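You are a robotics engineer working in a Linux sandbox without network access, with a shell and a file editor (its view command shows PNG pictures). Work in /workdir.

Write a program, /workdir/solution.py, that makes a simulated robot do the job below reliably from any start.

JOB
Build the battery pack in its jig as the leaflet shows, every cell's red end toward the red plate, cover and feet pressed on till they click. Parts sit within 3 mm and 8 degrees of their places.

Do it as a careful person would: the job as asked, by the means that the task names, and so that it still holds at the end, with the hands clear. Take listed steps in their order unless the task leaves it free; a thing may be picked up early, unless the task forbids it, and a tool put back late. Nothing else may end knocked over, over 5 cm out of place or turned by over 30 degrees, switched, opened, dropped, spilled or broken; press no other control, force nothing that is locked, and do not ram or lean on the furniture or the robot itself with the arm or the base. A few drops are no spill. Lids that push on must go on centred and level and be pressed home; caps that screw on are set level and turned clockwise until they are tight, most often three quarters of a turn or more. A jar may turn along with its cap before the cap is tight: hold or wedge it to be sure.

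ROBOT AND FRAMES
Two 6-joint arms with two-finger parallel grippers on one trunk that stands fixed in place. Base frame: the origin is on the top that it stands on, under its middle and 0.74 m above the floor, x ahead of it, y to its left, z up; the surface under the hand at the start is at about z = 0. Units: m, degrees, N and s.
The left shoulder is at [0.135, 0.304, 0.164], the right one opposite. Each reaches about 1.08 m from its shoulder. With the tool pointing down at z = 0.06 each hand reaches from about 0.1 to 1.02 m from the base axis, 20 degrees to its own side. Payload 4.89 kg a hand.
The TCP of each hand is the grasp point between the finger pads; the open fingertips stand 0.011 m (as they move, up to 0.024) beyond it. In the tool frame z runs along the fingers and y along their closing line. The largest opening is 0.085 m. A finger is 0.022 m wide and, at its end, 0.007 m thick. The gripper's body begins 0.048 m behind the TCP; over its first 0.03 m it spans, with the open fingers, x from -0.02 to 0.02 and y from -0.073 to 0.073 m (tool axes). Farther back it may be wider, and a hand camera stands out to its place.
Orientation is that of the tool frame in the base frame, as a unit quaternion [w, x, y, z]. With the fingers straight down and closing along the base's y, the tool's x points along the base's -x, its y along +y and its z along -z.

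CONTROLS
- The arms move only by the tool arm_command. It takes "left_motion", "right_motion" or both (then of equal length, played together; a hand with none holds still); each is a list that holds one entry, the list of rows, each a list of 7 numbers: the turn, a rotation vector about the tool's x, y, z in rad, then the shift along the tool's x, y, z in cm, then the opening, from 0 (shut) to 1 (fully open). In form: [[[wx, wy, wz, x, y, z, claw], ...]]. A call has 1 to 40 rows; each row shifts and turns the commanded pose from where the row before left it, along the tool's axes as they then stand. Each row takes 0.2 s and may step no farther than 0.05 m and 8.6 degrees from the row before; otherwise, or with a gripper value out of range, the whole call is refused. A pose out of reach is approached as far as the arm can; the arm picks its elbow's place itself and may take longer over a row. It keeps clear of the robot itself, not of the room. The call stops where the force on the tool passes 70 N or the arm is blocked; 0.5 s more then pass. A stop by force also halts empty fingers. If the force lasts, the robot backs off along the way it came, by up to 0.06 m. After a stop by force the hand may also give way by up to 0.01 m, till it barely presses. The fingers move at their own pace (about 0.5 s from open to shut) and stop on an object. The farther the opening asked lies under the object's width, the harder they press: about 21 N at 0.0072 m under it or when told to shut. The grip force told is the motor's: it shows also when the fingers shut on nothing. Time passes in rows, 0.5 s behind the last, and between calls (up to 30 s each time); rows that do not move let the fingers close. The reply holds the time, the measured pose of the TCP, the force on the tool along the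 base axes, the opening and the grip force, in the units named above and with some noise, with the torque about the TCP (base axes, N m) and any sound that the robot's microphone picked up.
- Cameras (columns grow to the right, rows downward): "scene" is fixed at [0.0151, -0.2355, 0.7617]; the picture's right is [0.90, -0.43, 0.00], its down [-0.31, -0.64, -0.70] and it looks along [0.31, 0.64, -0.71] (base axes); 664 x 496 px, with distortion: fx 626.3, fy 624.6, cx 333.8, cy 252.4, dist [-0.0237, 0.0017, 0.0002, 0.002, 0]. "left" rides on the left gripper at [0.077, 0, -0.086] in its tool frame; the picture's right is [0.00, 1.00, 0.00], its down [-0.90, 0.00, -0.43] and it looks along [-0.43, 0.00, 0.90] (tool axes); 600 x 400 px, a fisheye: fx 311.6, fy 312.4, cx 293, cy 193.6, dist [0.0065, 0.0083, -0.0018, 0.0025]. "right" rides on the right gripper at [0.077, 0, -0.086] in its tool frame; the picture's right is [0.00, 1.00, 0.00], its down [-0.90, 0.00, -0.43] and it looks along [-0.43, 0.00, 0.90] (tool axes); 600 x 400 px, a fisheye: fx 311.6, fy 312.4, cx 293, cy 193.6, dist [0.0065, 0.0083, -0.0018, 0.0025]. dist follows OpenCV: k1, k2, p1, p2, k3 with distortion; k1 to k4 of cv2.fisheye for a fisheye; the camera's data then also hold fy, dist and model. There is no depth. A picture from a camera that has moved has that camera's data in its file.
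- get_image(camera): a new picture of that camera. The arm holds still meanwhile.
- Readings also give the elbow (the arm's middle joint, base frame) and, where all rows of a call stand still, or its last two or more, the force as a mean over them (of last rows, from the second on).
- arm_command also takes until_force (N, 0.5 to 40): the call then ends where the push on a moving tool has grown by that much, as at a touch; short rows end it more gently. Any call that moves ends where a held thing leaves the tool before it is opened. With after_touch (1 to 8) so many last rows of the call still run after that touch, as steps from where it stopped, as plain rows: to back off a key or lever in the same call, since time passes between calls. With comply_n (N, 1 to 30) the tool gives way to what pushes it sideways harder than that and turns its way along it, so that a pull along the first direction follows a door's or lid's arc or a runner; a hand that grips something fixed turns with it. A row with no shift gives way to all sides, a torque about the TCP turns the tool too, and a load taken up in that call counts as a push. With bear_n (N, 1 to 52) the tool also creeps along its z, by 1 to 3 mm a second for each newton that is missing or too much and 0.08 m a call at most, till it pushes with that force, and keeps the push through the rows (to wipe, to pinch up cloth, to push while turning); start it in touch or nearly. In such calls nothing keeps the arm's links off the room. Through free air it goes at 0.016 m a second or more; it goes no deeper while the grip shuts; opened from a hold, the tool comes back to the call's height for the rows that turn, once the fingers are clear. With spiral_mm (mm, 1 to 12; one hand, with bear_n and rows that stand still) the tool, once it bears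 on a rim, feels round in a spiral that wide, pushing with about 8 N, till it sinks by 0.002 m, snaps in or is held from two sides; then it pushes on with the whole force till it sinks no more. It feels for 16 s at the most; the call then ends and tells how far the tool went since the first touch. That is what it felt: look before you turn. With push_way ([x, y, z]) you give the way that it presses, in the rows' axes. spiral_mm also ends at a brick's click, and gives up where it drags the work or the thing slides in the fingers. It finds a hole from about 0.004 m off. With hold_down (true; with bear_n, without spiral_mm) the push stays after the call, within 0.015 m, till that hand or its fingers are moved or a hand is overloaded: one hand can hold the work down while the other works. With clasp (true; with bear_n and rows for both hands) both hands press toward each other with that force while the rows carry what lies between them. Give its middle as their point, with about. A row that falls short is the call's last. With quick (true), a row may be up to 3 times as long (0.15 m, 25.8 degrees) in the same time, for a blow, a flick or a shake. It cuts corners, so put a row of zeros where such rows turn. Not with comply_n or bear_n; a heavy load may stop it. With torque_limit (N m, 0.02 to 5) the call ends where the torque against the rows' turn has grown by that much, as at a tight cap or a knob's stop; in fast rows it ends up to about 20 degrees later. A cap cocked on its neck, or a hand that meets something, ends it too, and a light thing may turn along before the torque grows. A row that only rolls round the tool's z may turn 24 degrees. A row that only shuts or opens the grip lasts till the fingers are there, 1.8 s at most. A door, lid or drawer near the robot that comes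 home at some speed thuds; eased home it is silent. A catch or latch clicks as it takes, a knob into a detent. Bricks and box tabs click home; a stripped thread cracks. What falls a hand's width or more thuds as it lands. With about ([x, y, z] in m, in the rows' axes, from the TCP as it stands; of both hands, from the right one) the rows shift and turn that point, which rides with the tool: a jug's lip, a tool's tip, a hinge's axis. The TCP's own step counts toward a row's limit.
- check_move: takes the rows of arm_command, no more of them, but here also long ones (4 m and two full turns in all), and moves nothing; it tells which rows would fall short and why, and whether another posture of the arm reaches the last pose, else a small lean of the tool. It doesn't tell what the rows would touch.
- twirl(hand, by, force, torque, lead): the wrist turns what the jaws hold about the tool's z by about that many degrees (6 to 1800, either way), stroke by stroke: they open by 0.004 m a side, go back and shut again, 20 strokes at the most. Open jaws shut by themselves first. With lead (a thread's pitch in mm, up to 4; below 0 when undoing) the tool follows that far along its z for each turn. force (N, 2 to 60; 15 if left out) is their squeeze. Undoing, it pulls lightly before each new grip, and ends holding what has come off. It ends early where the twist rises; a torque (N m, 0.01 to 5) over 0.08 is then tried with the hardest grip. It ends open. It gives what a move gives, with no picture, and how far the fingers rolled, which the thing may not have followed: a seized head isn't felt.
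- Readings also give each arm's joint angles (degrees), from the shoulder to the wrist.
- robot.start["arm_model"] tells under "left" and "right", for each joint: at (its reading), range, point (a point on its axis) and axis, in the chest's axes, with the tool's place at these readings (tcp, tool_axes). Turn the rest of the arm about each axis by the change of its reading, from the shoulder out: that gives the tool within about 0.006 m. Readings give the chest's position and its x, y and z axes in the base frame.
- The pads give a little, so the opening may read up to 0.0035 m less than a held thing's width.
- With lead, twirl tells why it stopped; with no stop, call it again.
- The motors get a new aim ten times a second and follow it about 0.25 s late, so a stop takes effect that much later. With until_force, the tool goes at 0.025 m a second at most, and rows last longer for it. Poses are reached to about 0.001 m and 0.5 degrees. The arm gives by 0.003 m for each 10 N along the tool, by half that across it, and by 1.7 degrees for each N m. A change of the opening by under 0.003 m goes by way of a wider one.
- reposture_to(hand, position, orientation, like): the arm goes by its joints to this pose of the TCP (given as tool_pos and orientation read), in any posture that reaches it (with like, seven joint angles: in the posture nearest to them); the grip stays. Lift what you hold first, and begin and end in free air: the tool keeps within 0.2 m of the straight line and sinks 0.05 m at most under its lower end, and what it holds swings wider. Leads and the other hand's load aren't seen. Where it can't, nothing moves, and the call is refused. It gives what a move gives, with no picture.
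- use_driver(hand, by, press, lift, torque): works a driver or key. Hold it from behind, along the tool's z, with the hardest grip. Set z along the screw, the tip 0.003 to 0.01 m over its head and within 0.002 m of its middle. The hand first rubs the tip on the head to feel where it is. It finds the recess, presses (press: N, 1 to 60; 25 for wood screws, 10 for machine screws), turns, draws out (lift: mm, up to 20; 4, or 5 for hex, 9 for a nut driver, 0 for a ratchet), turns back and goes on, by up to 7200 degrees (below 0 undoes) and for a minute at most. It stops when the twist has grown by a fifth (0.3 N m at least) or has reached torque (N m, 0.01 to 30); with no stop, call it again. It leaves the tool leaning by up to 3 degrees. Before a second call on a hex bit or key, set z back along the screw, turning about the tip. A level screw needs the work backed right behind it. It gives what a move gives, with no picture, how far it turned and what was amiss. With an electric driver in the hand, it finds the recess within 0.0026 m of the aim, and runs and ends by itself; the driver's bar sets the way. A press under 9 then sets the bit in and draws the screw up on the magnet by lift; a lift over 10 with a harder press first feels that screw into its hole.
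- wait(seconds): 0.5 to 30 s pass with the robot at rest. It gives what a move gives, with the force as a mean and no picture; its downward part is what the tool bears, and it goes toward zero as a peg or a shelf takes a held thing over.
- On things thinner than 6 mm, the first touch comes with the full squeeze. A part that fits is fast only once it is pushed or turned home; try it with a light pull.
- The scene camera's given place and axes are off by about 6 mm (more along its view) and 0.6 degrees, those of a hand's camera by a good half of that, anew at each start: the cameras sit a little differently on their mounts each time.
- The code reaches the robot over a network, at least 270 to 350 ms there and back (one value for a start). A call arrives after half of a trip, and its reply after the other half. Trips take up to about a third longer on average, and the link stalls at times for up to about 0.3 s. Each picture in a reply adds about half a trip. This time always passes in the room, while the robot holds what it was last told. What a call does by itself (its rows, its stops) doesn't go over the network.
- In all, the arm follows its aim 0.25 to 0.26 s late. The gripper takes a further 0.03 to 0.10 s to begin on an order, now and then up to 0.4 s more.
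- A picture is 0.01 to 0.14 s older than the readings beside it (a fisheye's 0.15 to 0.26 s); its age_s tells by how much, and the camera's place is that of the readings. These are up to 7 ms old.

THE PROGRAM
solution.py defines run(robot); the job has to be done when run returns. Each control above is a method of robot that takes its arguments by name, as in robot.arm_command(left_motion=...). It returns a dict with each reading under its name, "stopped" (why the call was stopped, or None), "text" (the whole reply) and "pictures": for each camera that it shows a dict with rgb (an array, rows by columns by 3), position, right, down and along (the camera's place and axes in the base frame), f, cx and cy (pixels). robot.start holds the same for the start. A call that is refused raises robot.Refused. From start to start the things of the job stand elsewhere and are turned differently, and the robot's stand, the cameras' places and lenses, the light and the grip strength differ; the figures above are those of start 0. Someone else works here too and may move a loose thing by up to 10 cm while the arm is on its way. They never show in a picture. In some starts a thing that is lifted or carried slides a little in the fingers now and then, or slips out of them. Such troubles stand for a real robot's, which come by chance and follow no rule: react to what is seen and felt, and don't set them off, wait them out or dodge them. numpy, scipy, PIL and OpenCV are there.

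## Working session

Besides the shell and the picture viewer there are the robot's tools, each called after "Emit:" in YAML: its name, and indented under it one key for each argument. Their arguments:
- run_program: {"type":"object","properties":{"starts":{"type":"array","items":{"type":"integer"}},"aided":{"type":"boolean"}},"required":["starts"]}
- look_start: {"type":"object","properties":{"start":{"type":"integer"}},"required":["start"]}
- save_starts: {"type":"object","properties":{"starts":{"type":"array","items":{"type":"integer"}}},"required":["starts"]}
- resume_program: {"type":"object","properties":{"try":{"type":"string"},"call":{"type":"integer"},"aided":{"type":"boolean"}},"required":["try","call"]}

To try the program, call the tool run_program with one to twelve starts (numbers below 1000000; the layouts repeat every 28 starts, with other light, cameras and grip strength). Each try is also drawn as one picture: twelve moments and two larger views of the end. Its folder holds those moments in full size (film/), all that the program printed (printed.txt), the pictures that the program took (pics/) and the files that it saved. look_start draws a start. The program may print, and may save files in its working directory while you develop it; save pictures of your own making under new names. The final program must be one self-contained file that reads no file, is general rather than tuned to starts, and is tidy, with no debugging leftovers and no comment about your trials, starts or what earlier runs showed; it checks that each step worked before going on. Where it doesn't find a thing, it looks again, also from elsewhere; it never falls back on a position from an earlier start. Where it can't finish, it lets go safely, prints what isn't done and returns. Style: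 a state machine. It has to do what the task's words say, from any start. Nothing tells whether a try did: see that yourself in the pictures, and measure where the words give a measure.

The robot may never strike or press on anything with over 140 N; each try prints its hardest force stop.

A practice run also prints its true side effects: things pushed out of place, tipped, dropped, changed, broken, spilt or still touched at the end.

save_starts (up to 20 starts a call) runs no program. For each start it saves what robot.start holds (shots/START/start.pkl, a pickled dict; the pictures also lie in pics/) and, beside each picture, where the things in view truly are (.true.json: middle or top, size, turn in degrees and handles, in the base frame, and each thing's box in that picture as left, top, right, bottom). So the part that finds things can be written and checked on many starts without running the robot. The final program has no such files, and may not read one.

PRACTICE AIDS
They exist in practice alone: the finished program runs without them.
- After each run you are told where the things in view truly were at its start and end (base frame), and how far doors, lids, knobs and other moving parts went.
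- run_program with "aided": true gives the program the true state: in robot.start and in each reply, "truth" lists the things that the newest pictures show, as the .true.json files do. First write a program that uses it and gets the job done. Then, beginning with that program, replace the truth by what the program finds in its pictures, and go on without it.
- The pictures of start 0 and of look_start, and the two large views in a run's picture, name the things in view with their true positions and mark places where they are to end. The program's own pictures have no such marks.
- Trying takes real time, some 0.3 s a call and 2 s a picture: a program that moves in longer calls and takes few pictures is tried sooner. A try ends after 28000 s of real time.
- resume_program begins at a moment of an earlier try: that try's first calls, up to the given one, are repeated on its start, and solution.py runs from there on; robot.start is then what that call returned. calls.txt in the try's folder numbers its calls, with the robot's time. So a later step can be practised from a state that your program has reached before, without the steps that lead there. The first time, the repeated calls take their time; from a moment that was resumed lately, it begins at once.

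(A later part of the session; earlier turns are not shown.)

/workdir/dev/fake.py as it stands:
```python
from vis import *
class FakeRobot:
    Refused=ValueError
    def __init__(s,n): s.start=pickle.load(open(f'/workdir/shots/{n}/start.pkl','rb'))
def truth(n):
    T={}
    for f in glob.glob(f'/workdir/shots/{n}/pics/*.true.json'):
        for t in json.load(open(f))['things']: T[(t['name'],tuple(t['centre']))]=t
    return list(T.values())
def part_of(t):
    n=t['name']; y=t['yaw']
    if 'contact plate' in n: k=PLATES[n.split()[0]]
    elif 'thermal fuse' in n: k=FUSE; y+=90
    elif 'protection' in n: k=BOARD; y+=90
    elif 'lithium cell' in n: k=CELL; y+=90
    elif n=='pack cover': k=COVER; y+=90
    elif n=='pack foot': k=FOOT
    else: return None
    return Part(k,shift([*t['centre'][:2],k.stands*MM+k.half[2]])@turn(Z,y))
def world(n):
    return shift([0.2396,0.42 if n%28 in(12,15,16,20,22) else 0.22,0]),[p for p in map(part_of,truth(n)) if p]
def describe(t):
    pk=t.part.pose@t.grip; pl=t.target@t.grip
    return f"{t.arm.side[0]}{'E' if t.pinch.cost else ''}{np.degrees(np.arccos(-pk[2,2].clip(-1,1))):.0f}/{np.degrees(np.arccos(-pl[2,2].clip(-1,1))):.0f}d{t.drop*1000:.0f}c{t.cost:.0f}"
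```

```bash
cd /workdir; sed -n 290,540p src/g_job.py
```

```text
        kind, planner, bench = part.kind, self.planner, self.bench
        things, targets, clearings = bench.obstacles(part), bench.targets(kind), bench.clearings(part)
        for places in clearings:
            for hold in planner.carries(part, planner.handy(kind, places), things, LONGEST_DROP)[:12]:
                moved = Part(kind, hold.target)
                if (planner.carries(moved, targets, things, kind.drop) or planner.relay(moved, targets, things)
                        or moved.pose[2, 2] < 0.5 and planner.carries(moved, clearings[0], things, LONGEST_DROP)):
                    return hold
        return None

    def dislodge(self):
        """Draws the part, by its top, to where a grip might fit it; it is then looked for anew."""
        self.stand_down()
        part, things = self.part, self.bench.obstacles(self.part)
        axes = part.pose[:3, :3]
        up = axes[:, abs(axes[2]).argmax()]

        def promise(way):
            moved = Part(part.kind, shift(way) @ part.pose, part.fallen)
            fits = any(len(self.planner.picks(arm, pinch, moved, things)[0])
                       for arm, pinch in product(self.arms, part.kind.pinches))
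            return min(moved.core.gap(things), 0) + 3 * MM * fits

        ways = unit(np.cross(up, turn(Z, np.arange(0, 360, 45) + 20 * self.setbacks)[:, :3, 0]))
        way = max((*ways * 0.008, *ways * 0.016), key=promise)
        note('  dislodge', (way * 1000).round(), promise(way))
        self.touch(part.pose[:3, 3] + Z * min(part.kind.half / (abs(axes[2]) + 1e-9)), 3)
        self.draw(way, MM)
        self.rise(self.arm)
        return State.RECOVER

    def approach(self):
        """Hovers over the part and makes sure that it is still there, unless a new search has just confirmed that."""
        hold, part = self.hold, self.part
        arm, pick = hold.arm, part.pose @ hold.grip
        arm.set_opening(hold.pinch.opening)
        note(self.seat.name, arm.side, 'pinch', part.kind.pinches.index(hold.pinch), 'cost %.1f drop %.1f' % (hold.cost, hold.drop * 1000), [type(g).__name__ for g in self.goals])
        if not self.travel(arm, pick @ shift(-HOVER * Z), pick, *self.planner.lifted(arm, pick[None], 0.04, arm.opening)):
            return State.PLAN
        above, place = self.delivery(hold)
        if self.route(arm, arm.linkage.joints(above), [place]) is None:
            self.planner.mishaps[arm].append(place)
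            note('  undeliverable')
            return State.PLAN
        match = fit(part.kind, part.pose, [arm.picture()], part.kind.sliding, self.bench.things(but=part))
        note('  hover', (difference(match.pose, part.pose) * 1000).round(1)[[0, 1, 5]], round(match.seen, 2), round(match.found, 2), true_near(self, match.pose))
        if match.found > 0.5 and Part(part.kind, match.pose).apart(part) < 3.5 * MM:
            part.pose = match.pose
        elif self.doubted is None or self.doubted.apart(part) > 2 * MM:
            self.doubted = part
            self.bench.phantoms.append(part)
            raise Trouble(f'the {part.kind.name} is not where it was seen')
        self.doubted = None
        return State.GRASP

    def grasp(self):
        try:
            self.take(self.hold, self.part.pose)
        except Trouble as trouble:
            self.fumbles += 1
            raise Trouble(trouble, then=State.DISLODGE if self.part.fallen and self.fumbles % 3 == 0 else None)
        self.fumbles = 0
        self.rise(self.hold.arm)
        self.confirm(self.hold)
        return State.CARRY

    def carry(self):
        """Takes the part over its next goal."""
        hold, goal = self.hold, self.goals[0]
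        if not self.travel(hold.arm, *self.delivery(hold)):
            raise Trouble(f'the {hold.arm.side} arm cannot take the {self.part.kind.name} there')
        self.confirm(hold)
        return State.SET_DOWN if goal is None else State.INSERT if goal is self.seat else State.HAND_OVER

    def hand_over(self):
        giver, taker = self.hold, self.goals[0]
        pose = giver.arm.pose @ inverse(giver.grip)
        taker.arm.opening = taker.pinch.opening
        if not self.travel(taker.arm, pose @ taker.grip @ shift(-1.5 * HOVER * Z), pose @ taker.grip):
            raise Trouble(f'the {taker.arm.side} hand cannot reach the other')
        self.confirm(giver)
        idle = taker
        try:
            self.take(taker, pose)
            self.hold, self.goals, idle = taker, self.goals[1:], giver
        finally:
            idle.arm.load = None
            idle.arm.set_opening(idle.pinch.opening)
            idle.arm.slide(idle.arm.aim @ shift(-1.5 * HOVER * Z), step=0.006)
        self.confirm(taker)
        return State.CARRY

    def set_down(self):
        """Stands the part on the bench, to be found and taken anew."""
        hold = self.hold
        place = raised(hold.target @ hold.grip, hold.drop)
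        hold.arm.slide(raised(place, 0.01), step=0.01)
        hold.arm.feel(place if hold.drop else raised(place, -2 * MM), 3, 0.002)
        self.let_go()
        self.bench.forget(self.part)
        self.lead, self.part = hold.target[:3, 3], None
        self.setbacks += 1
        return State.SEARCH

    def insert(self):
        """Looks once more at the shell and at the part in the fingers, then feels the part into its seat."""
        hold, seat = self.hold, self.seat
        arm, kind = hold.arm, seat.kind
        picture, held = arm.picture(), arm.pose @ inverse(hold.grip)
        match = fit(kind, held, [picture], looseness(arm.pose, (2, 0.3, 1.5), (0.3, 5, 0.5)))
        slid = (norm(difference(match.pose, held).reshape(2, 3)) > (3.5 * MM, np.radians(6))).any()
        unslid = fit(kind, held, [picture], looseness(arm.pose, (0.5, 0.3, 0.5), (0.3, 0.7, 0.5)))
        if slid and match.seen > 0.25 and match.found > max(0.6, unslid.found + 0.15):
            hold.grip = inverse(match.pose) @ arm.pose
        jig, marks, _ = adjust(self.bench.jig, {picture: find_marks(picture, self.bench.jig, 2 * MM)}, reach=2 * MM)
        target = shift(0.7 * (marks >= 3) * difference(jig @ seat.pose, hold.target)[:3]) @ hold.target
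        note('  w', arm.width, 'in hand', (untwist(inverse(arm.pose) @ match.pose @ inverse(held) @ arm.pose) * 1000).round(1), round(match.seen, 2), round(match.found, 2), round(unslid.found, 2), 'jig', marks, (difference(target, hold.target)[:2] * 1000).round(1), true_near(self, held))
        place = target @ hold.grip
        height = seat.rim + 1.5 * MM - kind.underside(target)
        arm.slide(raised(place, height), step=0.01)
        arm.settle(raised(place, height), target, np.maximum(kind.slack, (0.5, 0.5, 0, 0, 0, 0)))
        for across, along in FEELERS:
            aside = shift(target[:3, :2] @ (across * MM, along * MM)) @ place
            arm.slide(raised(aside, height), step=0.002, rest=0)
            arm.feel(raised(aside, hold.drop or -3 * MM), 8, 0.001)
            self.confirm(hold)
            height = difference(arm.pose, place)[2] + 1.5 * MM
            note('  feel', round(hold.drop * 1000, 1), (difference(arm.pose, place)[:3] * 1000).round(1), 'clicks', self.link.clicks)
            if height < hold.drop + 3 * MM or kind is FOOT and self.link.clicks > self.clicks:
                break
        if height > hold.drop + 4.5 * MM:
            raise Trouble(f'the {seat.name} does not go in')
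        if kind is CELL:
            arm.settle(raised(place, hold.drop), target, kind.slack)
        self.part.pose = target
        self.let_go()
        return State.SQUARE if kind.squaring and hold.pinch.width > kind.squaring.width else State.PRESS

    def square(self):
        """Shuts the fingers round the top edge of a plate that may lean in its slot. The press tells if it is there."""
        pinch, upright = self.part.kind.squaring, Part(self.part.kind, self.bench.jig @ self.seat.pose)
        for arm in (self.arm, self.planner.other(self.arm)):
            grips, costs = self.planner.picks(arm, pinch, upright, self.bench.things(but=self.part))
            for index in cheapest(costs + abs(arm.linkage.joints(upright.pose @ grips) - arm.joints).max(-1) / 60, 2):
                arm.opening, tool = pinch.opening, upright.pose @ grips[index]
                if self.travel(arm, tool @ shift(-HOVER * Z), tool):
                    self.hold = Hold(arm, pinch, grips[index], costs[index])
                    with suppress(Trouble):
                        self.take(self.hold, upright.pose)
                    note('  squared', arm.side, arm.width)
                    self.let_go()
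                    return State.PRESS
        note('  not squared')
        return State.PRESS

    def press(self):
        """Presses the part home, at its ends too if it stands proud, and tells by touch that it is there."""
        seat, kind = self.seat, self.seat.kind
        seat.presses += 1
        middle, *ends = carry(self.bench.jig @ seat.pose, kind.thumbs * kind.half)
        force = 20 if kind.snaps else 6
        height = self.push(middle, force)
        for firmer in (1.5, 2):
            if height > 1.5 * MM or kind.snaps and height > -2.5 * MM and self.link.clicks == self.clicks:
                for end in ends:
                    self.push(end, firmer * force, None if kind.snaps else middle)
                height = self.push(middle, firmer * force)
        if height < -2.2 * MM and self.part not in self.bench.parts:
            seat.presses, self.part = 2, None
            return State.PLAN
        if abs(height) > 2.2 * MM:
            raise Trouble(f'the {seat.name} ' + ('stands proud' if height > 0 else 'is not in its seat'))
        if kind is FOOT and self.link.clicks == self.clicks:
            self.bench.forget(self.part)
            self.doubted = Part(FOOT, self.bench.jig @ seat.pose @ INVERTED[0], fallen=True)
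            self.bench.parts.append(self.doubted)
            self.part = None
            raise Trouble(f'the {seat.name} does not click and may be upside down', then=State.PLAN)
        if kind.snaps and self.link.clicks == self.clicks:
            print(f'the {seat.name} is down, but no click was heard')
        return State.CHECK

    def check(self):
        """Looks at the seated part, from up to three sides. A foot does not stand out, and its click has to do."""
        seat, arm, pictures = self.seat, self.arm, []
        while seat.kind is not FOOT:
            if pictures:
                pictures += self.look((self.bench.jig @ seat.pose)[:3, 3], 0.17, unlike=pictures) or pictures[-1:]
            else:
                arm.opening = 0.03
                arm.slide(raised(arm.aim, 0.015))
                pictures = [arm.picture()]
            if self.bench.looks_seated(seat, self.part, pictures):
                break
            if len(pictures) == 3:
                raise Trouble(f'the {seat.name} does not look right in its seat')
        self.bench.fill(seat, self.part)
        self.part, self.setbacks, self.clicks = None, 0, self.link.clicks
        return State.PLAN

    def recover(self):
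        """Sets down what is still held, or else withdraws and looks for the part anew."""
        if not self.calibrated:
            return State.FIND_JIG
        hold, part = self.hold, self.part
        if part is not None:
            self.lead = part.pose[:3, 3]
        if hold and hold.arm.load is not None and self.holding(hold):
            self.rise(hold.arm)
            things = self.bench.things(but=part)
            for places in self.bench.clearings(part):
                ways = self.planner.placings(hold.arm, hold.pinch, hold.grip[None], 0, part, places, things, LONGEST_DROP)
                if way := min(ways, key=lambda way: way.cost, default=None):
                    self.hold, self.goals = way, [None]
                    return State.CARRY
        self.stand_down()
        if part is not None:
            self.bench.forget(part)
        self.part = None
        return State.SEARCH

    def stand_down(self):
        """Lowers a held part until it rests on something, lets go, and lifts both hands clear."""
        if self.hold:
            arm = self.hold.arm
            if arm.load is not None:
                self.lead = (arm.pose @ inverse(self.hold.grip))[:3, 3] * (1, 1, 0) + 0.01 * Z
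                if self.holding(self.hold):
                    arm.feel(raised(arm.aim, -arm.load.at(arm.aim).corners()[:, 2].min()), 4, 0.004)
            self.let_go()
        for arm in self.arms:
            self.rise(arm)

    def finish(self):
        for step in (self.stand_down, *(partial(self.park, arm) for arm in self.arms)):
            try:
                step()
            except Exception as trouble:
                print(f'FINISH: {trouble}')
        undone = [seat.name for seat in self.bench.seats if seat.part is None]
        print(f'Not done: {", ".join(undone)}.' if undone else 'The battery pack is built.')
        return State.DONE


def run(robot):
    Job(robot).run()
```

```bash
cd /workdir; ls runs/042_start182; cat dev/show.sh; cat dev/hook.py; grep -n "check_move" runs/042_start182/log.txt | grep -i "short" | cut -c1-420 | head -60
```

```text
calls.txt
film
film.png
log.txt
out.txt
pics
pk
printed.txt
snap
solution.py
#!/bin/bash
grep -v "^   push\|^  w \|^  seated\|^calib\|^  feel\|blackness\|^$\|^Traceback\|^  File\|^    return\|~~~\|^Attrib\|DONE:" /workdir/runs/$1/out.txt | sed 's/np.float64//g' | cut -c1-${2:-180} | uniq | awk '/cand/{c++; if(c>2) next} !/cand/{c=0} {print}'
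# ---- dev hook
import time, sys, builtins, traceback
np.set_printoptions(suppress=True, linewidth=200)
_out=open('out.txt','w')
def note(*a): builtins.print(*a,file=_out,flush=True)
def print(*a,**k):
    if 'file' in k: return builtins.print(*a,**k)
    builtins.print(*a); note('!!',*a)
class Spy:
    def __init__(s, robot): s.r=robot; s.start=robot.start; s.Refused=robot.Refused; s.n=0; s.log=open('log.txt','w'); s.truth=robot.start.get('truth')
    def __getattr__(s, name):
        def f(**kw):
            s.n+=1
            rep=getattr(s.r,name)(**kw)
            if 'truth' in rep: s.truth=rep['truth']
            opt={k:(v if 'motion' not in k else len(v[0])) for k,v in kw.items()}
            h='left' if 'left_motion' in kw else 'right'
            if f'{h}_tool_pos' in rep:
                extra=[l for l in rep['text'].split('\n') if not l.startswith(('left','right','time','chest'))]
                print(s.n,name,opt,'t',rep['time'],'pos',rep[h+'_tool_pos'],'F',rep[h+'_contact_force'],'w',rep[h+'_gripper_width'],rep[h+'_gripper_force'],rep['stopped'],extra,file=s.log,flush=True)
            else: print(s.n,name,opt,rep['text'][:200].replace('\n',' ') if name!='get_image' else '',file=s.log,flush=True)
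            return rep
        return f
_picture=Arm.picture
def _pic(self):
    p=_picture(self); os.makedirs('pk',exist_ok=True)
    d=dict(p.data); d['rgb']=cv2.imencode('.png',d['rgb'])[1]
    pickle.dump(dict(data=d,side=self.side,pose=self.pose,width=self.width,mount=self.camera.mount,stand=self.camera.stand,grey=self.camera.grey,truth=self.link.robot.truth),open(f'pk/{self.link.robot.n}.pkl','wb'))
    return p
Arm.picture=_pic
_step=Job.step
def _st(self,state):
    spy=self.link.robot
    print('==',spy.n,state.name,self.seat and self.seat.name,'cpu %.0f'%time.process_time(),file=spy.log,flush=True)
    os.makedirs('snap',exist_ok=True)
    Packer(open(f'snap/{spy.n}_{state.name}.pkl','wb')).dump((self,state.name,self.link.clicks,{k:v for k,v in self.link.readings.items() if k!='pictures'}))
    if state.name in globals().get('STOP',()): return State.DONE
    if 'meddle' in globals():
        state=meddle(self,state) or state
        if state is State.DONE: return state
    return _step(self,state)
Job.step=_st
def true_near(job,pose,reach=0.02):
    T=[t for t in (job.link.robot.truth or []) if norm(np.array(t['centre'])-pose[:3,3])<reach and 'shell' not in t['name']]
    return [(t['name'][:8],(np.array(t['centre'])*1000-pose[:3,3]*1000).round().astype(int).tolist(),t['tilt'],t['yaw']) for t in T]
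def run(robot):
    spy=Spy(robot); res=globals().get('RESUME')
    if res:
        link=Link(spy)
        if isinstance(res,list):
            res=[f'/workdir/runs/{r}.pkl' for r in res]; R=[unpack(r,link)[3] for r in res]
            res=res[int(np.argmin([sum(norm(np.array(r[k])-robot.start[k]) for k in ('left_tool_pos','right_tool_pos')) for r in R]))]; note(res)
        job,state,link.clicks,_=unpack(res,link); state=State[state]
        if not job.bench.trays:
            d=os.path.dirname(res); f=min((f for f in os.listdir(d) if 'PLAN' in f),key=lambda f:int(f.split('_')[0]))
            job.bench.trays=[box.at(raised(p.pose,-p.pose[2,3])) for p in unpack(d+'/'+f,link)[0].bench.parts for box in p.kind.berth]
        spy.n=int(os.path.basename(res).split('_')[0])
    else: job,state=Job(spy),State.FIND_JIG
    job.run(state)
150:129 check_move {'left_motion': 23} left hand would fall short: row 22 (row 22: the arm would meet the robot's body; short by 0.02 m and 0.0 degrees; another posture of the arm reaches the last pose)
151:130 check_move {'left_motion': 24} left hand would fall short: row 23 (row 23: the arm would meet the robot's body; short by 0.022 m and 0.0 degrees; another posture of the arm reaches the last pose)
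152:131 check_move {'left_motion': 23} left hand would fall short: row 22 (row 22: the arm would meet the robot's body; short by 0.021 m and 0.0 degrees; another posture of the arm reaches the last pose)
153:132 check_move {'left_motion': 24} left hand would fall short: row 23 (row 23: the arm would meet the robot's body; short by 0.021 m and 0.0 degrees; another posture of the arm reaches the last pose)
200:169 check_move {'left_motion': 27} left hand would fall short: row 26 (row 26: the arm would meet the robot's body; short by 0.033 m and 0.0 degrees; another posture of the arm reaches the last pose)
201:170 check_move {'left_motion': 26} left hand would fall short: row 25 (row 25: the arm would meet the robot's body; short by 0.033 m and 0.0 degrees; another posture of the arm reaches the last pose)
202:171 check_move {'left_motion': 26} left hand would fall short: row 25 (row 25: the arm would meet the robot's body; short by 0.033 m and 0.0 degrees; another posture of the arm reaches the last pose)
203:172 check_move {'left_motion': 26} left hand would fall short: row 25 (row 25: the arm would meet the robot's body; short by 0.033 m and 0.0 degrees; another posture of the arm reaches the last pose)
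207:174 check_move {'left_motion': 14} left hand would fall short: row 13 (row 13: the arm would meet the robot's body; short by 0.034 m and 0.0 degrees; another posture of the arm reaches the last pose)
208:175 check_move {'left_motion': 13} left hand would fall short: row 12 (row 12: the arm would meet the robot's body; short by 0.034 m and 0.0 degrees; another posture of the arm reaches the last pose)
209:176 check_move {'left_motion': 16} left hand would fall short: row 15 (row 15: the arm would meet the robot's body; short by 0.033 m and 0.0 degrees; another posture of the arm reaches the last pose)
210:177 check_move {'left_motion': 15} left hand would fall short: row 14 (row 14: the arm would meet the robot's body; short by 0.033 m and 0.0 degrees; another posture of the arm reaches the last pose)
216:181 check_move {'right_motion': 31} right hand would fall short: row 30 (row 30: the arm would meet the robot's body; short by 0.038 m and 0.0 degrees; another posture of the arm reaches the last pose)
217:182 check_move {'right_motion': 33} right hand would fall short: row 32 (row 32: the arm would meet the robot's body; short by 0.04 m and 0.0 degrees; another posture of the arm reaches the last pose)
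218:183 check_move {'right_motion': 29} right hand would fall short: row 28 (row 28: the arm would meet the robot's body; short by 0.039 m and 0.0 degrees; another posture of the arm reaches the last pose)
219:184 check_move {'right_motion': 30} right hand would fall short: row 29 (row 29: the arm would meet the robot's body; short by 0.04 m and 0.0 degrees; another posture of the arm reaches the last pose)
223:186 check_move {'right_motion': 31} right hand would fall short: row 30 (row 30: the arm would meet the robot's body; short by 0.039 m and 0.0 degrees; another posture of the arm reaches the last pose)
224:187 check_move {'right_motion': 33} right hand would fall short: row 32 (row 32: the arm would meet the robot's body; short by 0.038 m and 0.0 degrees; another posture of the arm reaches the last pose)
225:188 check_move {'right_motion': 29} right hand would fall short: row 28 (row 28: the arm would meet the robot's body; short by 0.04 m and 0.0 degrees; another posture of the arm reaches the last pose)
226:189 check_move {'right_motion': 31} right hand would fall short: row 30 (row 30: the arm would meet the robot's body; short by 0.039 m and 0.0 degrees; another posture of the arm reaches the last pose)
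230:191 check_move {'right_motion': 30} right hand would fall short: row 29, 30 (row 29: the arm would meet the robot's body; short by 0.035 m and 0.0 degrees; another posture of the arm reaches the last pose)
231:192 check_move {'right_motion': 32} right hand would fall short: row 31, 32 (row 31: the arm would meet the robot's body; short by 0.034 m and 0.0 degrees; another posture of the arm reaches the last pose)
232:193 check_move {'right_motion': 36} right hand would fall short: row 35, 36 (row 35: the arm would meet the robot's body; short by 0.033 m and 0.0 degrees; another posture of the arm reaches the last pose)
233:194 check_move {'right_motion': 38} right hand would fall short: row 37, 38 (row 37: the arm would meet the robot's body; short by 0.033 m and 0.0 degrees; another posture of the arm reaches the last pose)
237:196 check_move {'right_motion': 30} right hand would fall short: row 29, 30 (row 29: the arm would meet the robot's body; short by 0.034 m and 0.0 degrees; another posture of the arm reaches the last pose)
238:197 check_move {'right_motion': 32} right hand would fall short: row 31, 32 (row 31: the arm would meet the robot's body; short by 0.034 m and 0.0 degrees; another posture of the arm reaches the last pose)
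239:198 check_move {'right_motion': 36} right hand would fall short: row 35, 36 (row 35: the arm would meet the robot's body; short by 0.033 m and 0.0 degrees; another posture of the arm reaches the last pose)
240:199 check_move {'right_motion': 38} right hand would fall short: row 37, 38 (row 37: the arm would meet the robot's body; short by 0.034 m and 0.0 degrees; another posture of the arm reaches the last pose)
244:201 check_move {'left_motion': 24} left hand would fall short: row 23 (row 23: the arm would meet the robot's body; short by 0.029 m and 0.0 degrees; another posture of the arm reaches the last pose)
245:202 check_move {'left_motion': 24} left hand would fall short: row 23 (row 23: the arm would meet the robot's body; short by 0.029 m and 0.0 degrees; another posture of the arm reaches the last pose)
246:203 check_move {'left_motion': 23} left hand would fall short: row 22 (row 22: the arm would meet the robot's body; short by 0.028 m and 0.0 degrees; another posture of the arm reaches the last pose)
247:204 check_move {'left_motion': 23} left hand would fall short: row 22 (row 22: the arm would meet the robot's body; short by 0.029 m and 0.0 degrees; another posture of the arm reaches the last pose)
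251:206 check_move {'left_motion': 27} left hand would fall short: row 26 (row 26: the arm would meet the robot's body; short by 0.028 m and 0.0 degrees; another posture of the arm reaches the last pose)
252:207 check_move {'left_motion': 27} left hand would fall short: row 26 (row 26: the arm would meet the robot's body; short by 0.028 m and 0.0 degrees; another posture of the arm reaches the last pose)
253:208 check_move {'left_motion': 26} left hand would fall short: row 25, 26 (row 25: the arm would meet the robot's body; short by 0.03 m and 0.0 degrees; another posture of the arm reaches the last pose)
254:209 check_move {'left_motion': 26} left hand would fall short: row 25 (row 25: the arm would meet the robot's body; short by 0.028 m and 0.0 degrees; another posture of the arm reaches the last pose)
258:211 check_move {'right_motion': 30} right hand would fall short: row 29 (row 29: the arm would meet the robot's body; short by 0.026 m and 0.0 degrees; another posture of the arm reaches the last pose)
259:212 check_move {'right_motion': 32} right hand would fall short: row 31 (row 31: the arm would meet the robot's body; short by 0.027 m and 0.0 degrees; another posture of the arm reaches the last pose)
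260:213 check_move {'right_motion': 36} right hand would fall short: row 35 (row 35: the arm would meet the robot's body; short by 0.026 m and 0.0 degrees; another posture of the arm reaches the last pose)
261:214 check_move {'right_motion': 38} right hand would fall short: row 37 (row 37: the arm would meet the robot's body; short by 0.026 m and 0.0 degrees; another posture of the arm reaches the last pose)
265:216 check_move {'right_motion': 31} right hand would fall short: row 30 (row 30: the arm would meet the robot's body; short by 0.03 m and 0.0 degrees; another posture of the arm reaches the last pose)
266:217 check_move {'right_motion': 33} right hand would fall short: row 32 (row 32: the arm would meet the robot's body; short by 0.03 m and 0.0 degrees; another posture of the arm reaches the last pose)
267:218 check_move {'right_motion': 38} right hand would fall short: row 37 (row 37: the arm would meet the robot's body; short by 0.029 m and 0.0 degrees; another posture of the arm reaches the last pose)
268:219 check_move {'right_motion': 29} right hand would fall short: row 28 (row 28: the arm would meet the robot's body; short by 0.032 m and 0.0 degrees; another posture of the arm reaches the last pose)
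272:221 check_move {'left_motion': 23} left hand would fall short: row 22 (row 22: the arm would meet the robot's body; short by 0.023 m and 0.0 degrees; another posture of the arm reaches the last pose)
273:222 check_move {'left_motion': 22} left hand would fall short: row 21 (row 21: the arm would meet the robot's body; short by 0.022 m and 0.0 degrees; another posture of the arm reaches the last pose)
274:223 check_move {'left_motion': 22} left hand would fall short: row 21 (row 21: the arm would meet the robot's body; short by 0.022 m and 0.0 degrees; another posture of the arm reaches the last pose)
275:224 check_move {'left_motion': 24} left hand would fall short: row 23 (row 23: the arm would meet the robot's body; short by 0.024 m and 0.0 degrees; another posture of the arm reaches the last pose)
279:226 check_move {'left_motion': 27} left hand would fall short: row 26 (row 26: the arm would meet the robot's body; short by 0.024 m and 0.0 degrees; another posture of the arm reaches the last pose)
280:227 check_move {'left_motion': 27} left hand would fall short: row 26 (row 26: the arm would meet the robot's body; short by 0.024 m and 0.0 degrees; another posture of the arm reaches the last pose)
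281:228 check_move {'left_motion': 29} left hand would fall short: row 28 (row 28: the arm would meet the robot's body; short by 0.025 m and 0.0 degrees; another posture of the arm reaches the last pose)
282:229 check_move {'left_motion': 29} left hand would fall short: row 28 (row 28: the arm would meet the robot's body; short by 0.025 m and 0.0 degrees; another posture of the arm reaches the last pose)
286:231 check_move {'right_motion': 29} right hand would fall short: row 28 (row 28: the arm would meet the robot's body; short by 0.021 m and 0.0 degrees; another posture of the arm reaches the last pose)
287:232 check_move {'right_motion': 31} right hand would fall short: row 30 (row 30: the arm would meet the robot's body; short by 0.021 m and 0.0 degrees; another posture of the arm reaches the last pose)
288:233 check_move {'right_motion': 35} right hand would fall short: row 34 (row 34: the arm would meet the robot's body; short by 0.021 m and 0.0 degrees; another posture of the arm reaches the last pose)
289:234 check_move {'right_motion': 37} right hand would fall short: row 36 (row 36: the arm would meet the robot's body; short by 0.02 m and 0.0 degrees; another posture of the arm reaches the last pose)
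293:236 check_move {'right_motion': 30} right hand would fall short: row 29 (row 29: the arm would meet the robot's body; short by 0.025 m and 0.0 degrees; another posture of the arm reaches the last pose)
294:237 check_move {'right_motion': 32} right hand would fall short: row 31 (row 31: the arm would meet the robot's body; short by 0.027 m and 0.0 degrees; another posture of the arm reaches the last pose)
295:238 check_move {'right_motion': 36} right hand would fall short: row 35 (row 35: the arm would meet the robot's body; short by 0.025 m and 0.0 degrees; another posture of the arm reaches the last pose)
296:239 check_move {'right_motion': 38} right hand would fall short: row 37 (row 37: the arm would meet the robot's body; short by 0.026 m and 0.0 degrees; another posture of the arm reaches the last pose)
```

```bash
cd /workdir; for d in runs/042_*; do echo $d $(grep -c undeliverable $d/out.txt) $(grep -c "not squared" $d/out.txt) $(grep -c "  squared" $d/out.txt) $(grep -c '!!' $d/out.txt) $(tail -1 $d/calls.txt | cut -c1-80); done; grep -B8 -A14 '!!' runs/042_start176/out.txt | cut -c1-200
```

```text
runs/042_start168 0 0 2 2 476 798.5 s arm_command
runs/042_start176 0 0 0 2 565 934.8 s arm_command
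runs/042_start179 0 0 0 1 522 850.0 s arm_command
runs/042_start182 0 0 4 4 703 1105.6 s arm_command
runs/042_start183 1 0 1 1 527 889.0 s arm_command
runs/042_start185 0 0 0 3 518 912.3 s arm_command
runs/042_start187 0 0 2 1 592 989.3 s arm_command
runs/042_start188 1 0 1 1 537 907.5 s arm_command
runs/042_start190 0 0 1 1 471 827.5 s arm_command
runs/042_start192 0 0 1 1 510 861.4 s arm_command
runs/042_start194 0 0 1 2 576 960.8 s arm_command
runs/042_start195 0 0 2 1 588 969.1 s arm_command
yellow plate left pinch 0 cost 2.9 drop 1.5 ['Seat']
  hover [ 0.1 -0.6 -2.5] 1.0 0.83 []
  w 0.0051 in hand [ 0.4  0.  -0.7  0.1 10.4  0.1] 0.38 0.75 0.72 jig 10 [0.2 0.1] []
  feel 1.5 [0.3 0.2 0.6] clicks 0
   push -0.4 clicks 0
  seated [  0.2  -0.4   0.5  -8.2 -10.5  -0.4] 0.83 0.97
blue plate right pinch 0 cost 10.3 drop 1.5 ['Seat']
  hover [-0.9 -0.4 -4.3] 1.0 0.81 []
!! GRASP: the right hand does not get to the blue plate

   cand blue plate [(0.87, [173, 394, 13], 1.0, 1), (0.86, [173, 394, 13], 1.0, 1), (0.84, [173, 394, 13], 1.0, 1)]
searched 3 []
blue plate right pinch 0 cost 10.3 drop 1.5 ['Seat']
  hover [ 0.3 -0.7  1.6] 1.0 0.82 []
  w 0.0054 in hand [  1.9   0.2  -0.1  -0.1 -54.7   2.8] 0.35 0.78 0.72 jig 9 [0.1 0.2] []
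  feel 1.5 [-0.1  0.4  2.3] clicks 0
   push -0.3 clicks 0
  seated [-0.1 -0.3  0.5 50.9 -1.8  4.5] 0.85 0.94
board right pinch 0 cost 3.0 drop 5.5 ['Seat']
  hover [-0.2  0.   4.9] 1.0 0.8 []
  w 0.0039 in hand [ 0.8 -0.3  0.2  0.8 -7.5 -3.7] 0.18 0.91 0.89 jig 4 [-0.2 -0. ] []
  feel 5.5 [-0.7  0.6  4.7] clicks 0
   push -0.4 clicks 0
--
  w 0.0129 in hand [-0.3 -0.2 -0.   0.1 -1.9 -0. ] 0.4 0.63 0.62 jig 0 [0. 0.] []
  feel 0.0 [-0.9  0.6  0.1] clicks 2
   push -0.3 clicks 2
foot 2 right pinch 0 cost 2.5 drop 0.0 ['Seat']
  hover [-0.6  0.2 -2.2] 1.0 0.99 []
  w 0.013 in hand [  0.2  -0.   -0.4   0.  -17.3  -0. ] 0.48 1.0 0.99 jig 0 [0. 0.] []
  feel 0.0 [ 0.   0.2 -0.2] clicks 3
   push -0.1 clicks 3
!! The battery pack is built.
```

```bash
cd /workdir; sed -n 140,215p runs/042_start182/log.txt | cut -c1-260; ls runs | grep -E "start(14|42|70|98|126|154)$"
```

```text
122 arm_command {'right_motion': 10, 'until_force': 6} t 240.7 pos [0.2365, 0.1114, 0.0504] F [0.2, -0.8, 1.4] w 0.0003 24.6 stopped in row 10 (right hand): the force on the tool changed by as much as was asked; the commanded pose now lies on the row's line, a
123 arm_command {'right_motion': 5} t 242.5 pos [0.2366, 0.1108, 0.0695] F [-0.1, -0.7, -0.2] w 0.0003 24.4 None []
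== 123 CHECK red plate cpu 31
124 arm_command {'right_motion': 3} t 244.0 pos [0.2364, 0.1111, 0.0846] F [0.2, -0.1, -0.1] w 0.03 0.1 None []
125 get_image {'camera': 'right'} 
== 125 PLAN yellow plate cpu 31
== 125 APPROACH yellow plate cpu 31
126 arm_command {'left_motion': 3} t 246.5 pos [0.1782, 0.1963, 0.6549] F [-0.3, -0.1, -0.1] w 0.0171 0.0 None []
127 check_move {'right_motion': 15} every row is in reach
128 arm_command {'right_motion': 17} t 251.1 pos [0.391, -0.2576, 0.3078] F [0.1, -0.1, -0.6] w 0.03 0.0 None []
129 check_move {'left_motion': 23} left hand would fall short: row 22 (row 22: the arm would meet the robot's body; short by 0.02 m and 0.0 degrees; another posture of the arm reaches the last pose)
130 check_move {'left_motion': 24} left hand would fall short: row 23 (row 23: the arm would meet the robot's body; short by 0.022 m and 0.0 degrees; another posture of the arm reaches the last pose)
131 check_move {'left_motion': 23} left hand would fall short: row 22 (row 22: the arm would meet the robot's body; short by 0.021 m and 0.0 degrees; another posture of the arm reaches the last pose)
132 check_move {'left_motion': 24} left hand would fall short: row 23 (row 23: the arm would meet the robot's body; short by 0.021 m and 0.0 degrees; another posture of the arm reaches the last pose)
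== 132 PLAN yellow plate cpu 33
== 132 APPROACH yellow plate cpu 33
133 arm_command {'left_motion': 3} t 256.2 pos [0.1781, 0.1963, 0.6549] F [0.0, -0.1, 0.1] w 0.0465 0.1 None []
134 check_move {'left_motion': 26} every row is in reach
135 arm_command {'left_motion': 26} t 262.9 pos [0.2826, 0.4291, 0.0789] F [-0.2, 0.4, -0.2] w 0.0465 0.0 None []
136 check_move {'left_motion': 10} every row is in reach
137 get_image {'camera': 'left'} 
== 137 GRASP yellow plate cpu 34
138 arm_command {'left_motion': 4} t 265.5 pos [0.2807, 0.4294, 0.0536] F [0.1, -0.8, 0.1] w 0.0465 0.1 None []
139 arm_command {'left_motion': 4, 'until_force': 6} t 267.1 pos [0.2777, 0.4306, 0.0387] F [-0.9, -0.1, 0.2] w 0.0465 0.1 None []
140 arm_command {'left_motion': 2} t 268.3 pos [0.2776, 0.4306, 0.0385] F [0.1, 0.2, 0.0] w 0.0465 0.1 None []
141 arm_command {'left_motion': 2} t 269.6 pos [0.2777, 0.4307, 0.0381] F [0.1, -0.3, 0.9] w 0.0465 0.0 None []
142 arm_command {'left_motion': 3} t 271.2 pos [0.2778, 0.4307, 0.038] F [-0.4, -0.8, -0.5] w 0.0398 30.9 None []
143 arm_command {'left_motion': 7} t 273.4 pos [0.2776, 0.431, 0.0795] F [-0.1, 0.6, 0.8] w 0.0398 31.1 None []
== 143 CARRY yellow plate cpu 34
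144 check_move {'left_motion': 10} every row is in reach
145 arm_command {'left_motion': 11} t 276.9 pos [0.2372, 0.1799, 0.0795] F [0.8, 0.9, 0.0] w 0.0398 30.6 None []
== 145 INSERT yellow plate cpu 34
146 get_image {'camera': 'left'} 
147 arm_command {'left_motion': 5} t 279.5 pos [0.2371, 0.18, 0.0568] F [0.4, -0.2, 0.0] w 0.0398 30.3 None []
148 arm_command {'left_motion': 2} t 280.7 pos [0.2371, 0.18, 0.0568] F [0.0, 0.2, -1.1] w 0.0398 31.4 None []
149 arm_command {'left_motion': 2} t 281.9 pos [0.2366, 0.1792, 0.0565] F [0.3, 0.3, 0.0] w 0.0398 30.8 None []
150 arm_command {'left_motion': 1} t 283.0 pos [0.2366, 0.1792, 0.0565] F [-0.2, 0.7, 0.6] w 0.0398 30.7 None []
151 arm_command {'left_motion': 11, 'until_force': 8} t 286.1 pos [0.2373, 0.179, 0.0468] F [-0.1, -0.1, 0.6] w 0.0398 31.1 None []
152 arm_command {'left_motion': 3} t 287.5 pos [0.2373, 0.179, 0.0468] F [0.1, 0.7, -0.4] w 0.0438 0.1 None []
153 arm_command {'left_motion': 5} t 289.3 pos [0.237, 0.1792, 0.0686] F [-0.6, 0.8, -0.2] w 0.0438 0.1 None []
== 153 SQUARE yellow plate cpu 34
154 check_move {'left_motion': 14} every row is in reach
155 arm_command {'left_motion': 15} t 293.6 pos [0.2367, 0.1827, 0.0873] F [0.7, -0.2, -0.4] w 0.0277 0.0 None []
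156 arm_command {'left_motion': 4} t 295.2 pos [0.2372, 0.1839, 0.0624] F [-0.1, 0.5, 0.1] w 0.0277 0.1 None []
157 arm_command {'left_motion': 4, 'until_force': 6} t 296.8 pos [0.2367, 0.1835, 0.0468] F [0.5, 0.3, -0.5] w 0.0277 0.1 None []
158 arm_command {'left_motion': 3} t 298.5 pos [0.2367, 0.1835, 0.047] F [-0.6, 0.0, 0.4] w 0.0052 28.2 None []
159 arm_command {'left_motion': 3} t 299.9 pos [0.2367, 0.1835, 0.047] F [0.3, 0.9, -0.3] w 0.0099 0.0 None []
160 arm_command {'left_motion': 5} t 301.8 pos [0.237, 0.1837, 0.0695] F [0.2, 0.7, 0.4] w 0.0099 0.1 None []
== 160 PRESS yellow plate cpu 34
161 check_move {'left_motion': 2} every row is in reach
162 arm_command {'left_motion': 3} t 303.6 pos [0.237, 0.1836, 0.0694] F [-0.4, -0.1, 0.5] w 0.0 24.6 None []
163 arm_command {'left_motion': 1} t 304.6 pos [0.2362, 0.184, 0.0643] F [-0.6, -0.4, -0.1] w 0.0 25.1 None []
164 arm_command {'left_motion': 10, 'until_force': 6} t 307.4 pos [0.2366, 0.1836, 0.0507] F [1.1, -0.4, 0.6] w 0.0 20.8 stopped in row 10 (left hand): the force on the tool changed by as much as was asked; the commanded pose now lies on the row's line, as far
165 arm_command {'left_motion': 5} t 309.3 pos [0.2366, 0.1836, 0.0685] F [-0.7, -0.1, -0.3] w 0.0 24.7 None []
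== 165 CHECK yellow plate cpu 34
166 arm_command {'left_motion': 3} t 310.7 pos [0.2368, 0.1835, 0.0837] F [0.4, -0.2, -0.3] w 0.0299 0.1 None []
167 get_image {'camera': 'left'} 
== 167 PLAN blue plate cpu 34
== 167 APPROACH blue plate cpu 35
168 arm_command {'left_motion': 3} t 313.2 pos [0.2368, 0.1835, 0.0836] F [0.8, -0.3, -0.1] w 0.0466 0.0 None []
169 check_move {'left_motion': 27} left hand would fall short: row 26 (row 26: the arm would meet the robot's body; short by 0.033 m and 0.0 degrees; another posture of the arm reaches the last pose)
170 check_move {'left_motion': 26} left hand would fall short: row 25 (row 25: the arm would meet the robot's body; short by 0.033 m and 0.0 degrees; another posture of the arm reaches the last pose)
171 check_move {'left_motion': 26} left hand would fall short: row 25 (row 25: the arm would meet the robot's body; short by 0.033 m and 0.0 degrees; another posture of the arm reaches the last pose)
172 check_move {'left_motion': 26} left hand would fall short: row 25 (row 25: the arm would meet the robot's body; short by 0.033 m and 0.0 degrees; another posture of the arm reaches the last pose)
== 172 PLAN blue plate cpu 35
== 172 APPROACH blue plate cpu 35
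173 arm_command {'left_motion': 3} t 316.5 pos [0.2368, 0.1835, 0.0836] F [0.2, 0.1, 0.0] w 0.0466 0.1 None []
174 check_move {'left_motion': 14} left hand would fall short: row 13 (row 13: the arm would meet the robot's body; short by 0.034 m and 0.0 degrees; another posture of the arm reaches the last pose)
175 check_move {'left_motion': 13} left hand would fall short: row 12 (row 12: the arm would meet the robot's body; short by 0.034 m and 0.0 degrees; another posture of the arm reaches the last pose)
176 check_move {'left_motion': 16} left hand would fall short: row 15 (row 15: the arm would meet the robot's body; short by 0.033 m and 0.0 degrees; another posture of the arm reaches the last pose)
177 check_move {'left_motion': 15} left hand would fall short: row 14 (row 14: the arm would meet the robot's body; short by 0.033 m and 0.0 degrees; another posture of the arm reaches the last pose)
== 177 PLAN blue plate cpu 36
== 177 APPROACH blue plate cpu 36
178 arm_command {'right_motion': 3} t 320.0 pos [0.3911, -0.2574, 0.3077] F [0.5, 0.1, 0.1] w 0.0468 0.0 None []
179 check_move {'left_motion': 17} every row is in reach
180 arm_command {'left_motion': 19} t 325.0 pos [0.179, 0.1989, 0.653] F [0.2, -0.5, 0.0] w 0.0466 0.0 None []
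021_start14
024_start14
026_start14
027_start14
028_start42
031_start14
```

View /workdir/runs/042_start182/film.png

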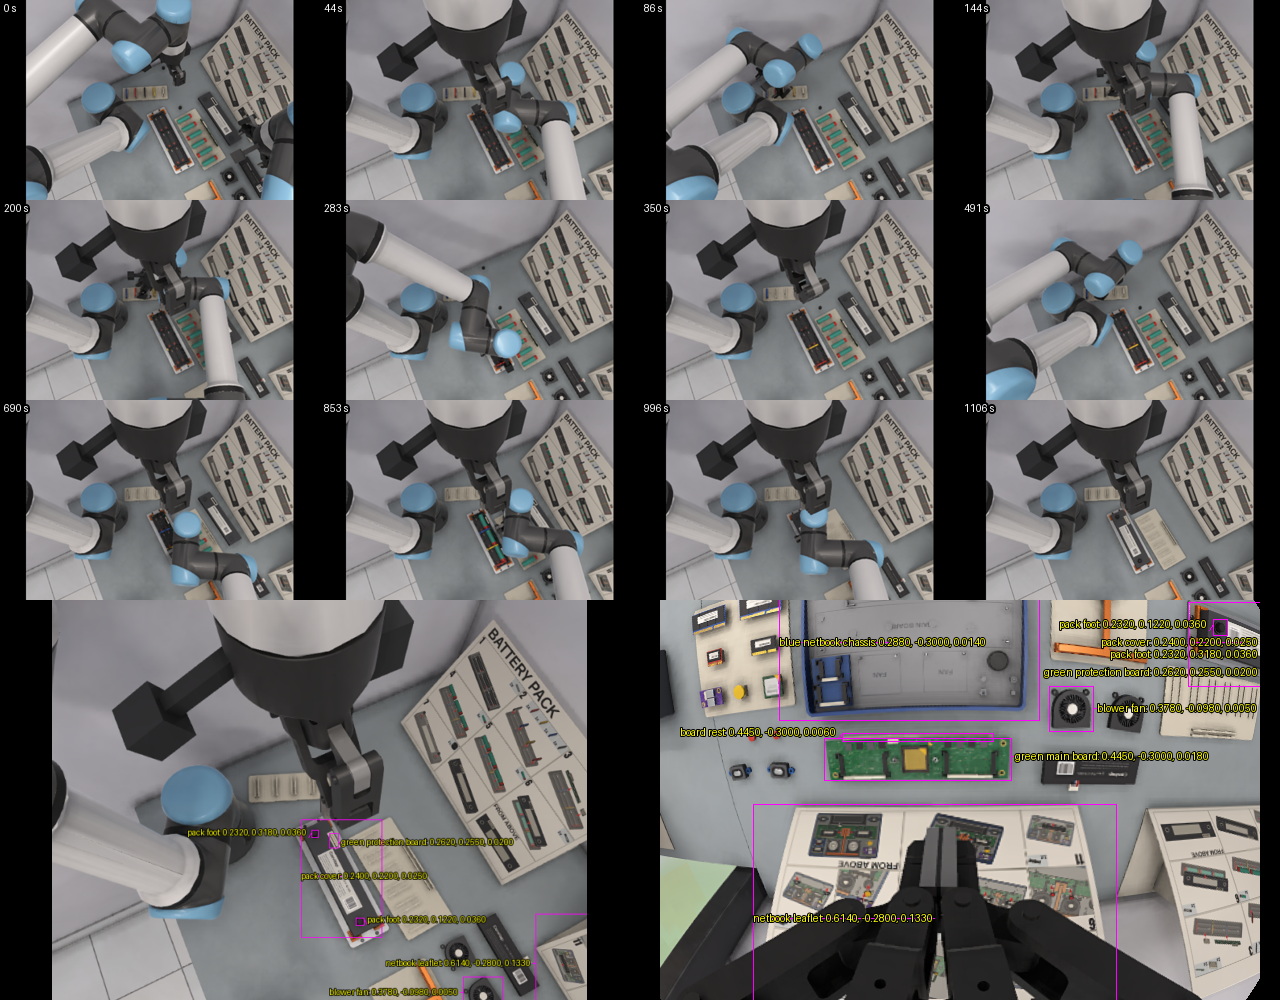

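```bash
cd /workdir; for d in 021_start14 024_start14 026_start14 027_start14 028_start42 031_start14; do echo == $d; grep -c "fall short" runs/$d/log.txt; grep -A2 "^blue plate" runs/$d/out.txt | cut -c1-150 | head -12; done; echo; for d in runs/041_* runs/042_*; do echo $d $(grep -c "fall short" $d/log.txt) $(grep -o "(row [0-9]*: [a-z' ]*" $d/log.txt | sed 's/(row [0-9]*: //' | sort | uniq -c | tr '\n' ';'); done; cat dev/snap.py; cat dev/u4.py
```

```text
== 021_start14
184
== 024_start14
28
blue plate left pinch 3 cost 17.9 drop 0.0 ['NoneType']
blue plate right pinch 3 cost 17.9 drop 0.0 ['NoneType']
blue plate left pinch 3 cost 24.0 drop 0.0 ['NoneType']
blue plate left pinch 3 cost 25.4 drop 0.0 ['NoneType']
blue plate right pinch 3 cost 25.4 drop 0.0 ['NoneType']
!! PLAN: there is no way to take the blue plate to its seat
searched 3 []
--
blue plate left pinch 2 cost 20.9 drop 0.0 ['NoneType']
blue plate left pinch 2 cost 21.9 drop 0.0 ['NoneType']
!! PLAN: there is no way to take the blue plate to its seat
searched 3 []
== 026_start14
64
blue plate right pinch 1 cost 16.9 drop 6.5 ['Seat']
blue plate right pinch 1 cost 16.9 drop 6.5 ['Seat']
blue plate left pinch 1 cost 17.7 drop 7.0 ['Seat']
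blue plate left pinch 1 cost 18.2 drop 7.0 ['Seat']
blue plate right pinch 1 cost 22.4 drop 7.5 ['Seat']
blue plate right pinch 2 cost 22.5 drop 7.5 ['Seat']
blue plate right pinch 2 cost 26.6 drop 7.5 ['Seat']
blue plate right pinch 1 cost 31.5 drop 7.5 ['Seat']
blue plate left pinch 3 cost 18.6 drop 0.0 ['NoneType']
blue plate right pinch 3 cost 23.4 drop 0.0 ['NoneType']
blue plate left pinch 2 cost 25.3 drop 0.0 ['NoneType']
blue plate left pinch 3 cost 26.1 drop 0.0 ['NoneType']
== 027_start14
6
== 028_start42
104
blue plate right pinch 1 cost 17.2 drop 6.5 ['Seat']
blue plate right pinch 1 cost 17.2 drop 6.5 ['Seat']
blue plate left pinch 1 cost 17.7 drop 7.0 ['Seat']
blue plate left pinch 1 cost 18.2 drop 7.0 ['Seat']
blue plate left pinch 1 cost 23.7 drop 7.5 ['Seat']
blue plate right pinch 1 cost 22.6 drop 7.5 ['Seat']
blue plate right pinch 2 cost 22.7 drop 7.5 ['Seat']
blue plate right pinch 2 cost 26.8 drop 7.5 ['Seat']
blue plate right pinch 1 cost 28.4 drop 7.0 ['Seat']
blue plate left pinch 1 cost 28.3 drop 7.5 ['Seat']
blue plate right pinch 1 cost 33.6 drop 7.0 ['Seat']
blue plate right pinch 1 cost 37.2 drop 7.5 ['Seat']
== 031_start14
54
blue plate left pinch 1 cost 17.6 drop 7.0 ['Seat']
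blue plate left pinch 1 cost 17.6 drop 7.0 ['Seat']
blue plate right pinch 1 cost 17.1 drop 7.0 ['Seat']
blue plate right pinch 1 cost 17.1 drop 7.0 ['Seat']
blue plate right pinch 1 cost 23.4 drop 7.5 ['Seat']
blue plate right pinch 1 cost 23.4 drop 7.5 ['Seat']
blue plate left pinch 1 cost 23.9 drop 7.5 ['Seat']
blue plate left pinch 1 cost 23.9 drop 7.5 ['Seat']
blue plate right pinch 2 cost 25.9 drop 0.0 ['NoneType']
blue plate right pinch 2 cost 25.9 drop 0.0 ['NoneType']
blue plate left pinch 2 cost 26.7 drop 0.0 ['NoneType']
blue plate left pinch 2 cost 26.7 drop 0.0 ['NoneType']

runs/041_start140 0
runs/041_start142 0
runs/041_start143 0
runs/041_start145 0
runs/041_start146 0
runs/041_start147 0
runs/041_start148 0
runs/041_start150 0
runs/041_start155 12 12 the arm would meet the robot's body;
runs/041_start156 1 1 the arm would meet the robot's body;
runs/041_start160 0
runs/041_start162 0
runs/042_start168 0
runs/042_start176 0
runs/042_start179 0
runs/042_start182 140 140 the arm would meet the robot's body;
runs/042_start183 7 7 the arm would meet the robot's body;
runs/042_start185 0
runs/042_start187 32 32 the arm would meet the robot's body;
runs/042_start188 7 7 the arm would meet the robot's body;
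runs/042_start190 0
runs/042_start192 0
runs/042_start194 12 12 the arm would meet the robot's body;
runs/042_start195 0
import pickle, os, io
class Packer(pickle.Pickler):
    def persistent_id(s,o):
        if isinstance(o,type) and globals().get(o.__name__) is o and o.__module__==Job.__module__: return ('class',o.__name__)
        if isinstance(o,Kind): return ('kind',KINDS.index(o))
        if isinstance(o,Pinch): return next((('pinch',i,k.pinches.index(o)) for i,k in enumerate(KINDS) if o in k.pinches),('none',))
        if isinstance(o,Link): return ('link',)
        if isinstance(o,Picture): return ('none',)
class Unpacker(pickle.Unpickler):
    def persistent_load(s,p):
        return globals()[p[1]] if p[0]=='class' else KINDS[p[1]] if p[0]=='kind' else KINDS[p[1]].pinches[p[2]] if p[0]=='pinch' else s.link if p[0]=='link' else None
def unpack(path,link=None):
    u=Unpacker(open(path,'rb')); u.link=link; job,state,clicks,readings=u.load(); job.pictures=[]; job.__dict__.setdefault('fumbles',0); job.bench.__dict__.setdefault('trays',[]); return job,state,clicks,readings
from fake import *
for n in map(int,sys.argv[1:]) if sys.argv[1:] else range(28):
    job=Job(FakeRobot(n)); J,parts=world(n); job.planner.furnish(J); b=job.bench; b.jig=J; [b.add(p) for p in parts]; o=[]; t0=time.time()
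    b.bare=np.ones(sheet(J,*BENCH,0,b.CELL_SIZE).shape[:2])
    for seat in b.seats:
        try: job.plan()
        except Trouble as t: o.append(seat.name+':NONE'); b.fill(seat,b.loose(seat.kind)[0]); continue
        h=job.hold; pk=job.part.pose@h.grip; pl=h.target@h.grip; job.arm=h.arm
        o.append(f"{h.arm.side[0]}{seat.kind.pinches.index(h.pinch) or ''}:{np.degrees(np.arccos(-pk[2,2].clip(-1,1))):.0f}/{np.degrees(np.arccos(-pl[2,2].clip(-1,1))):.0f}d{h.drop*1000:.0f}c{h.cost:.0f}"+('' if job.goals==[seat] else 'ROUND%d'%len(job.goals)))
        b.fill(seat,job.part)
    print(n,*o,f'{time.time()-t0:.0f}s',flush=True)
```

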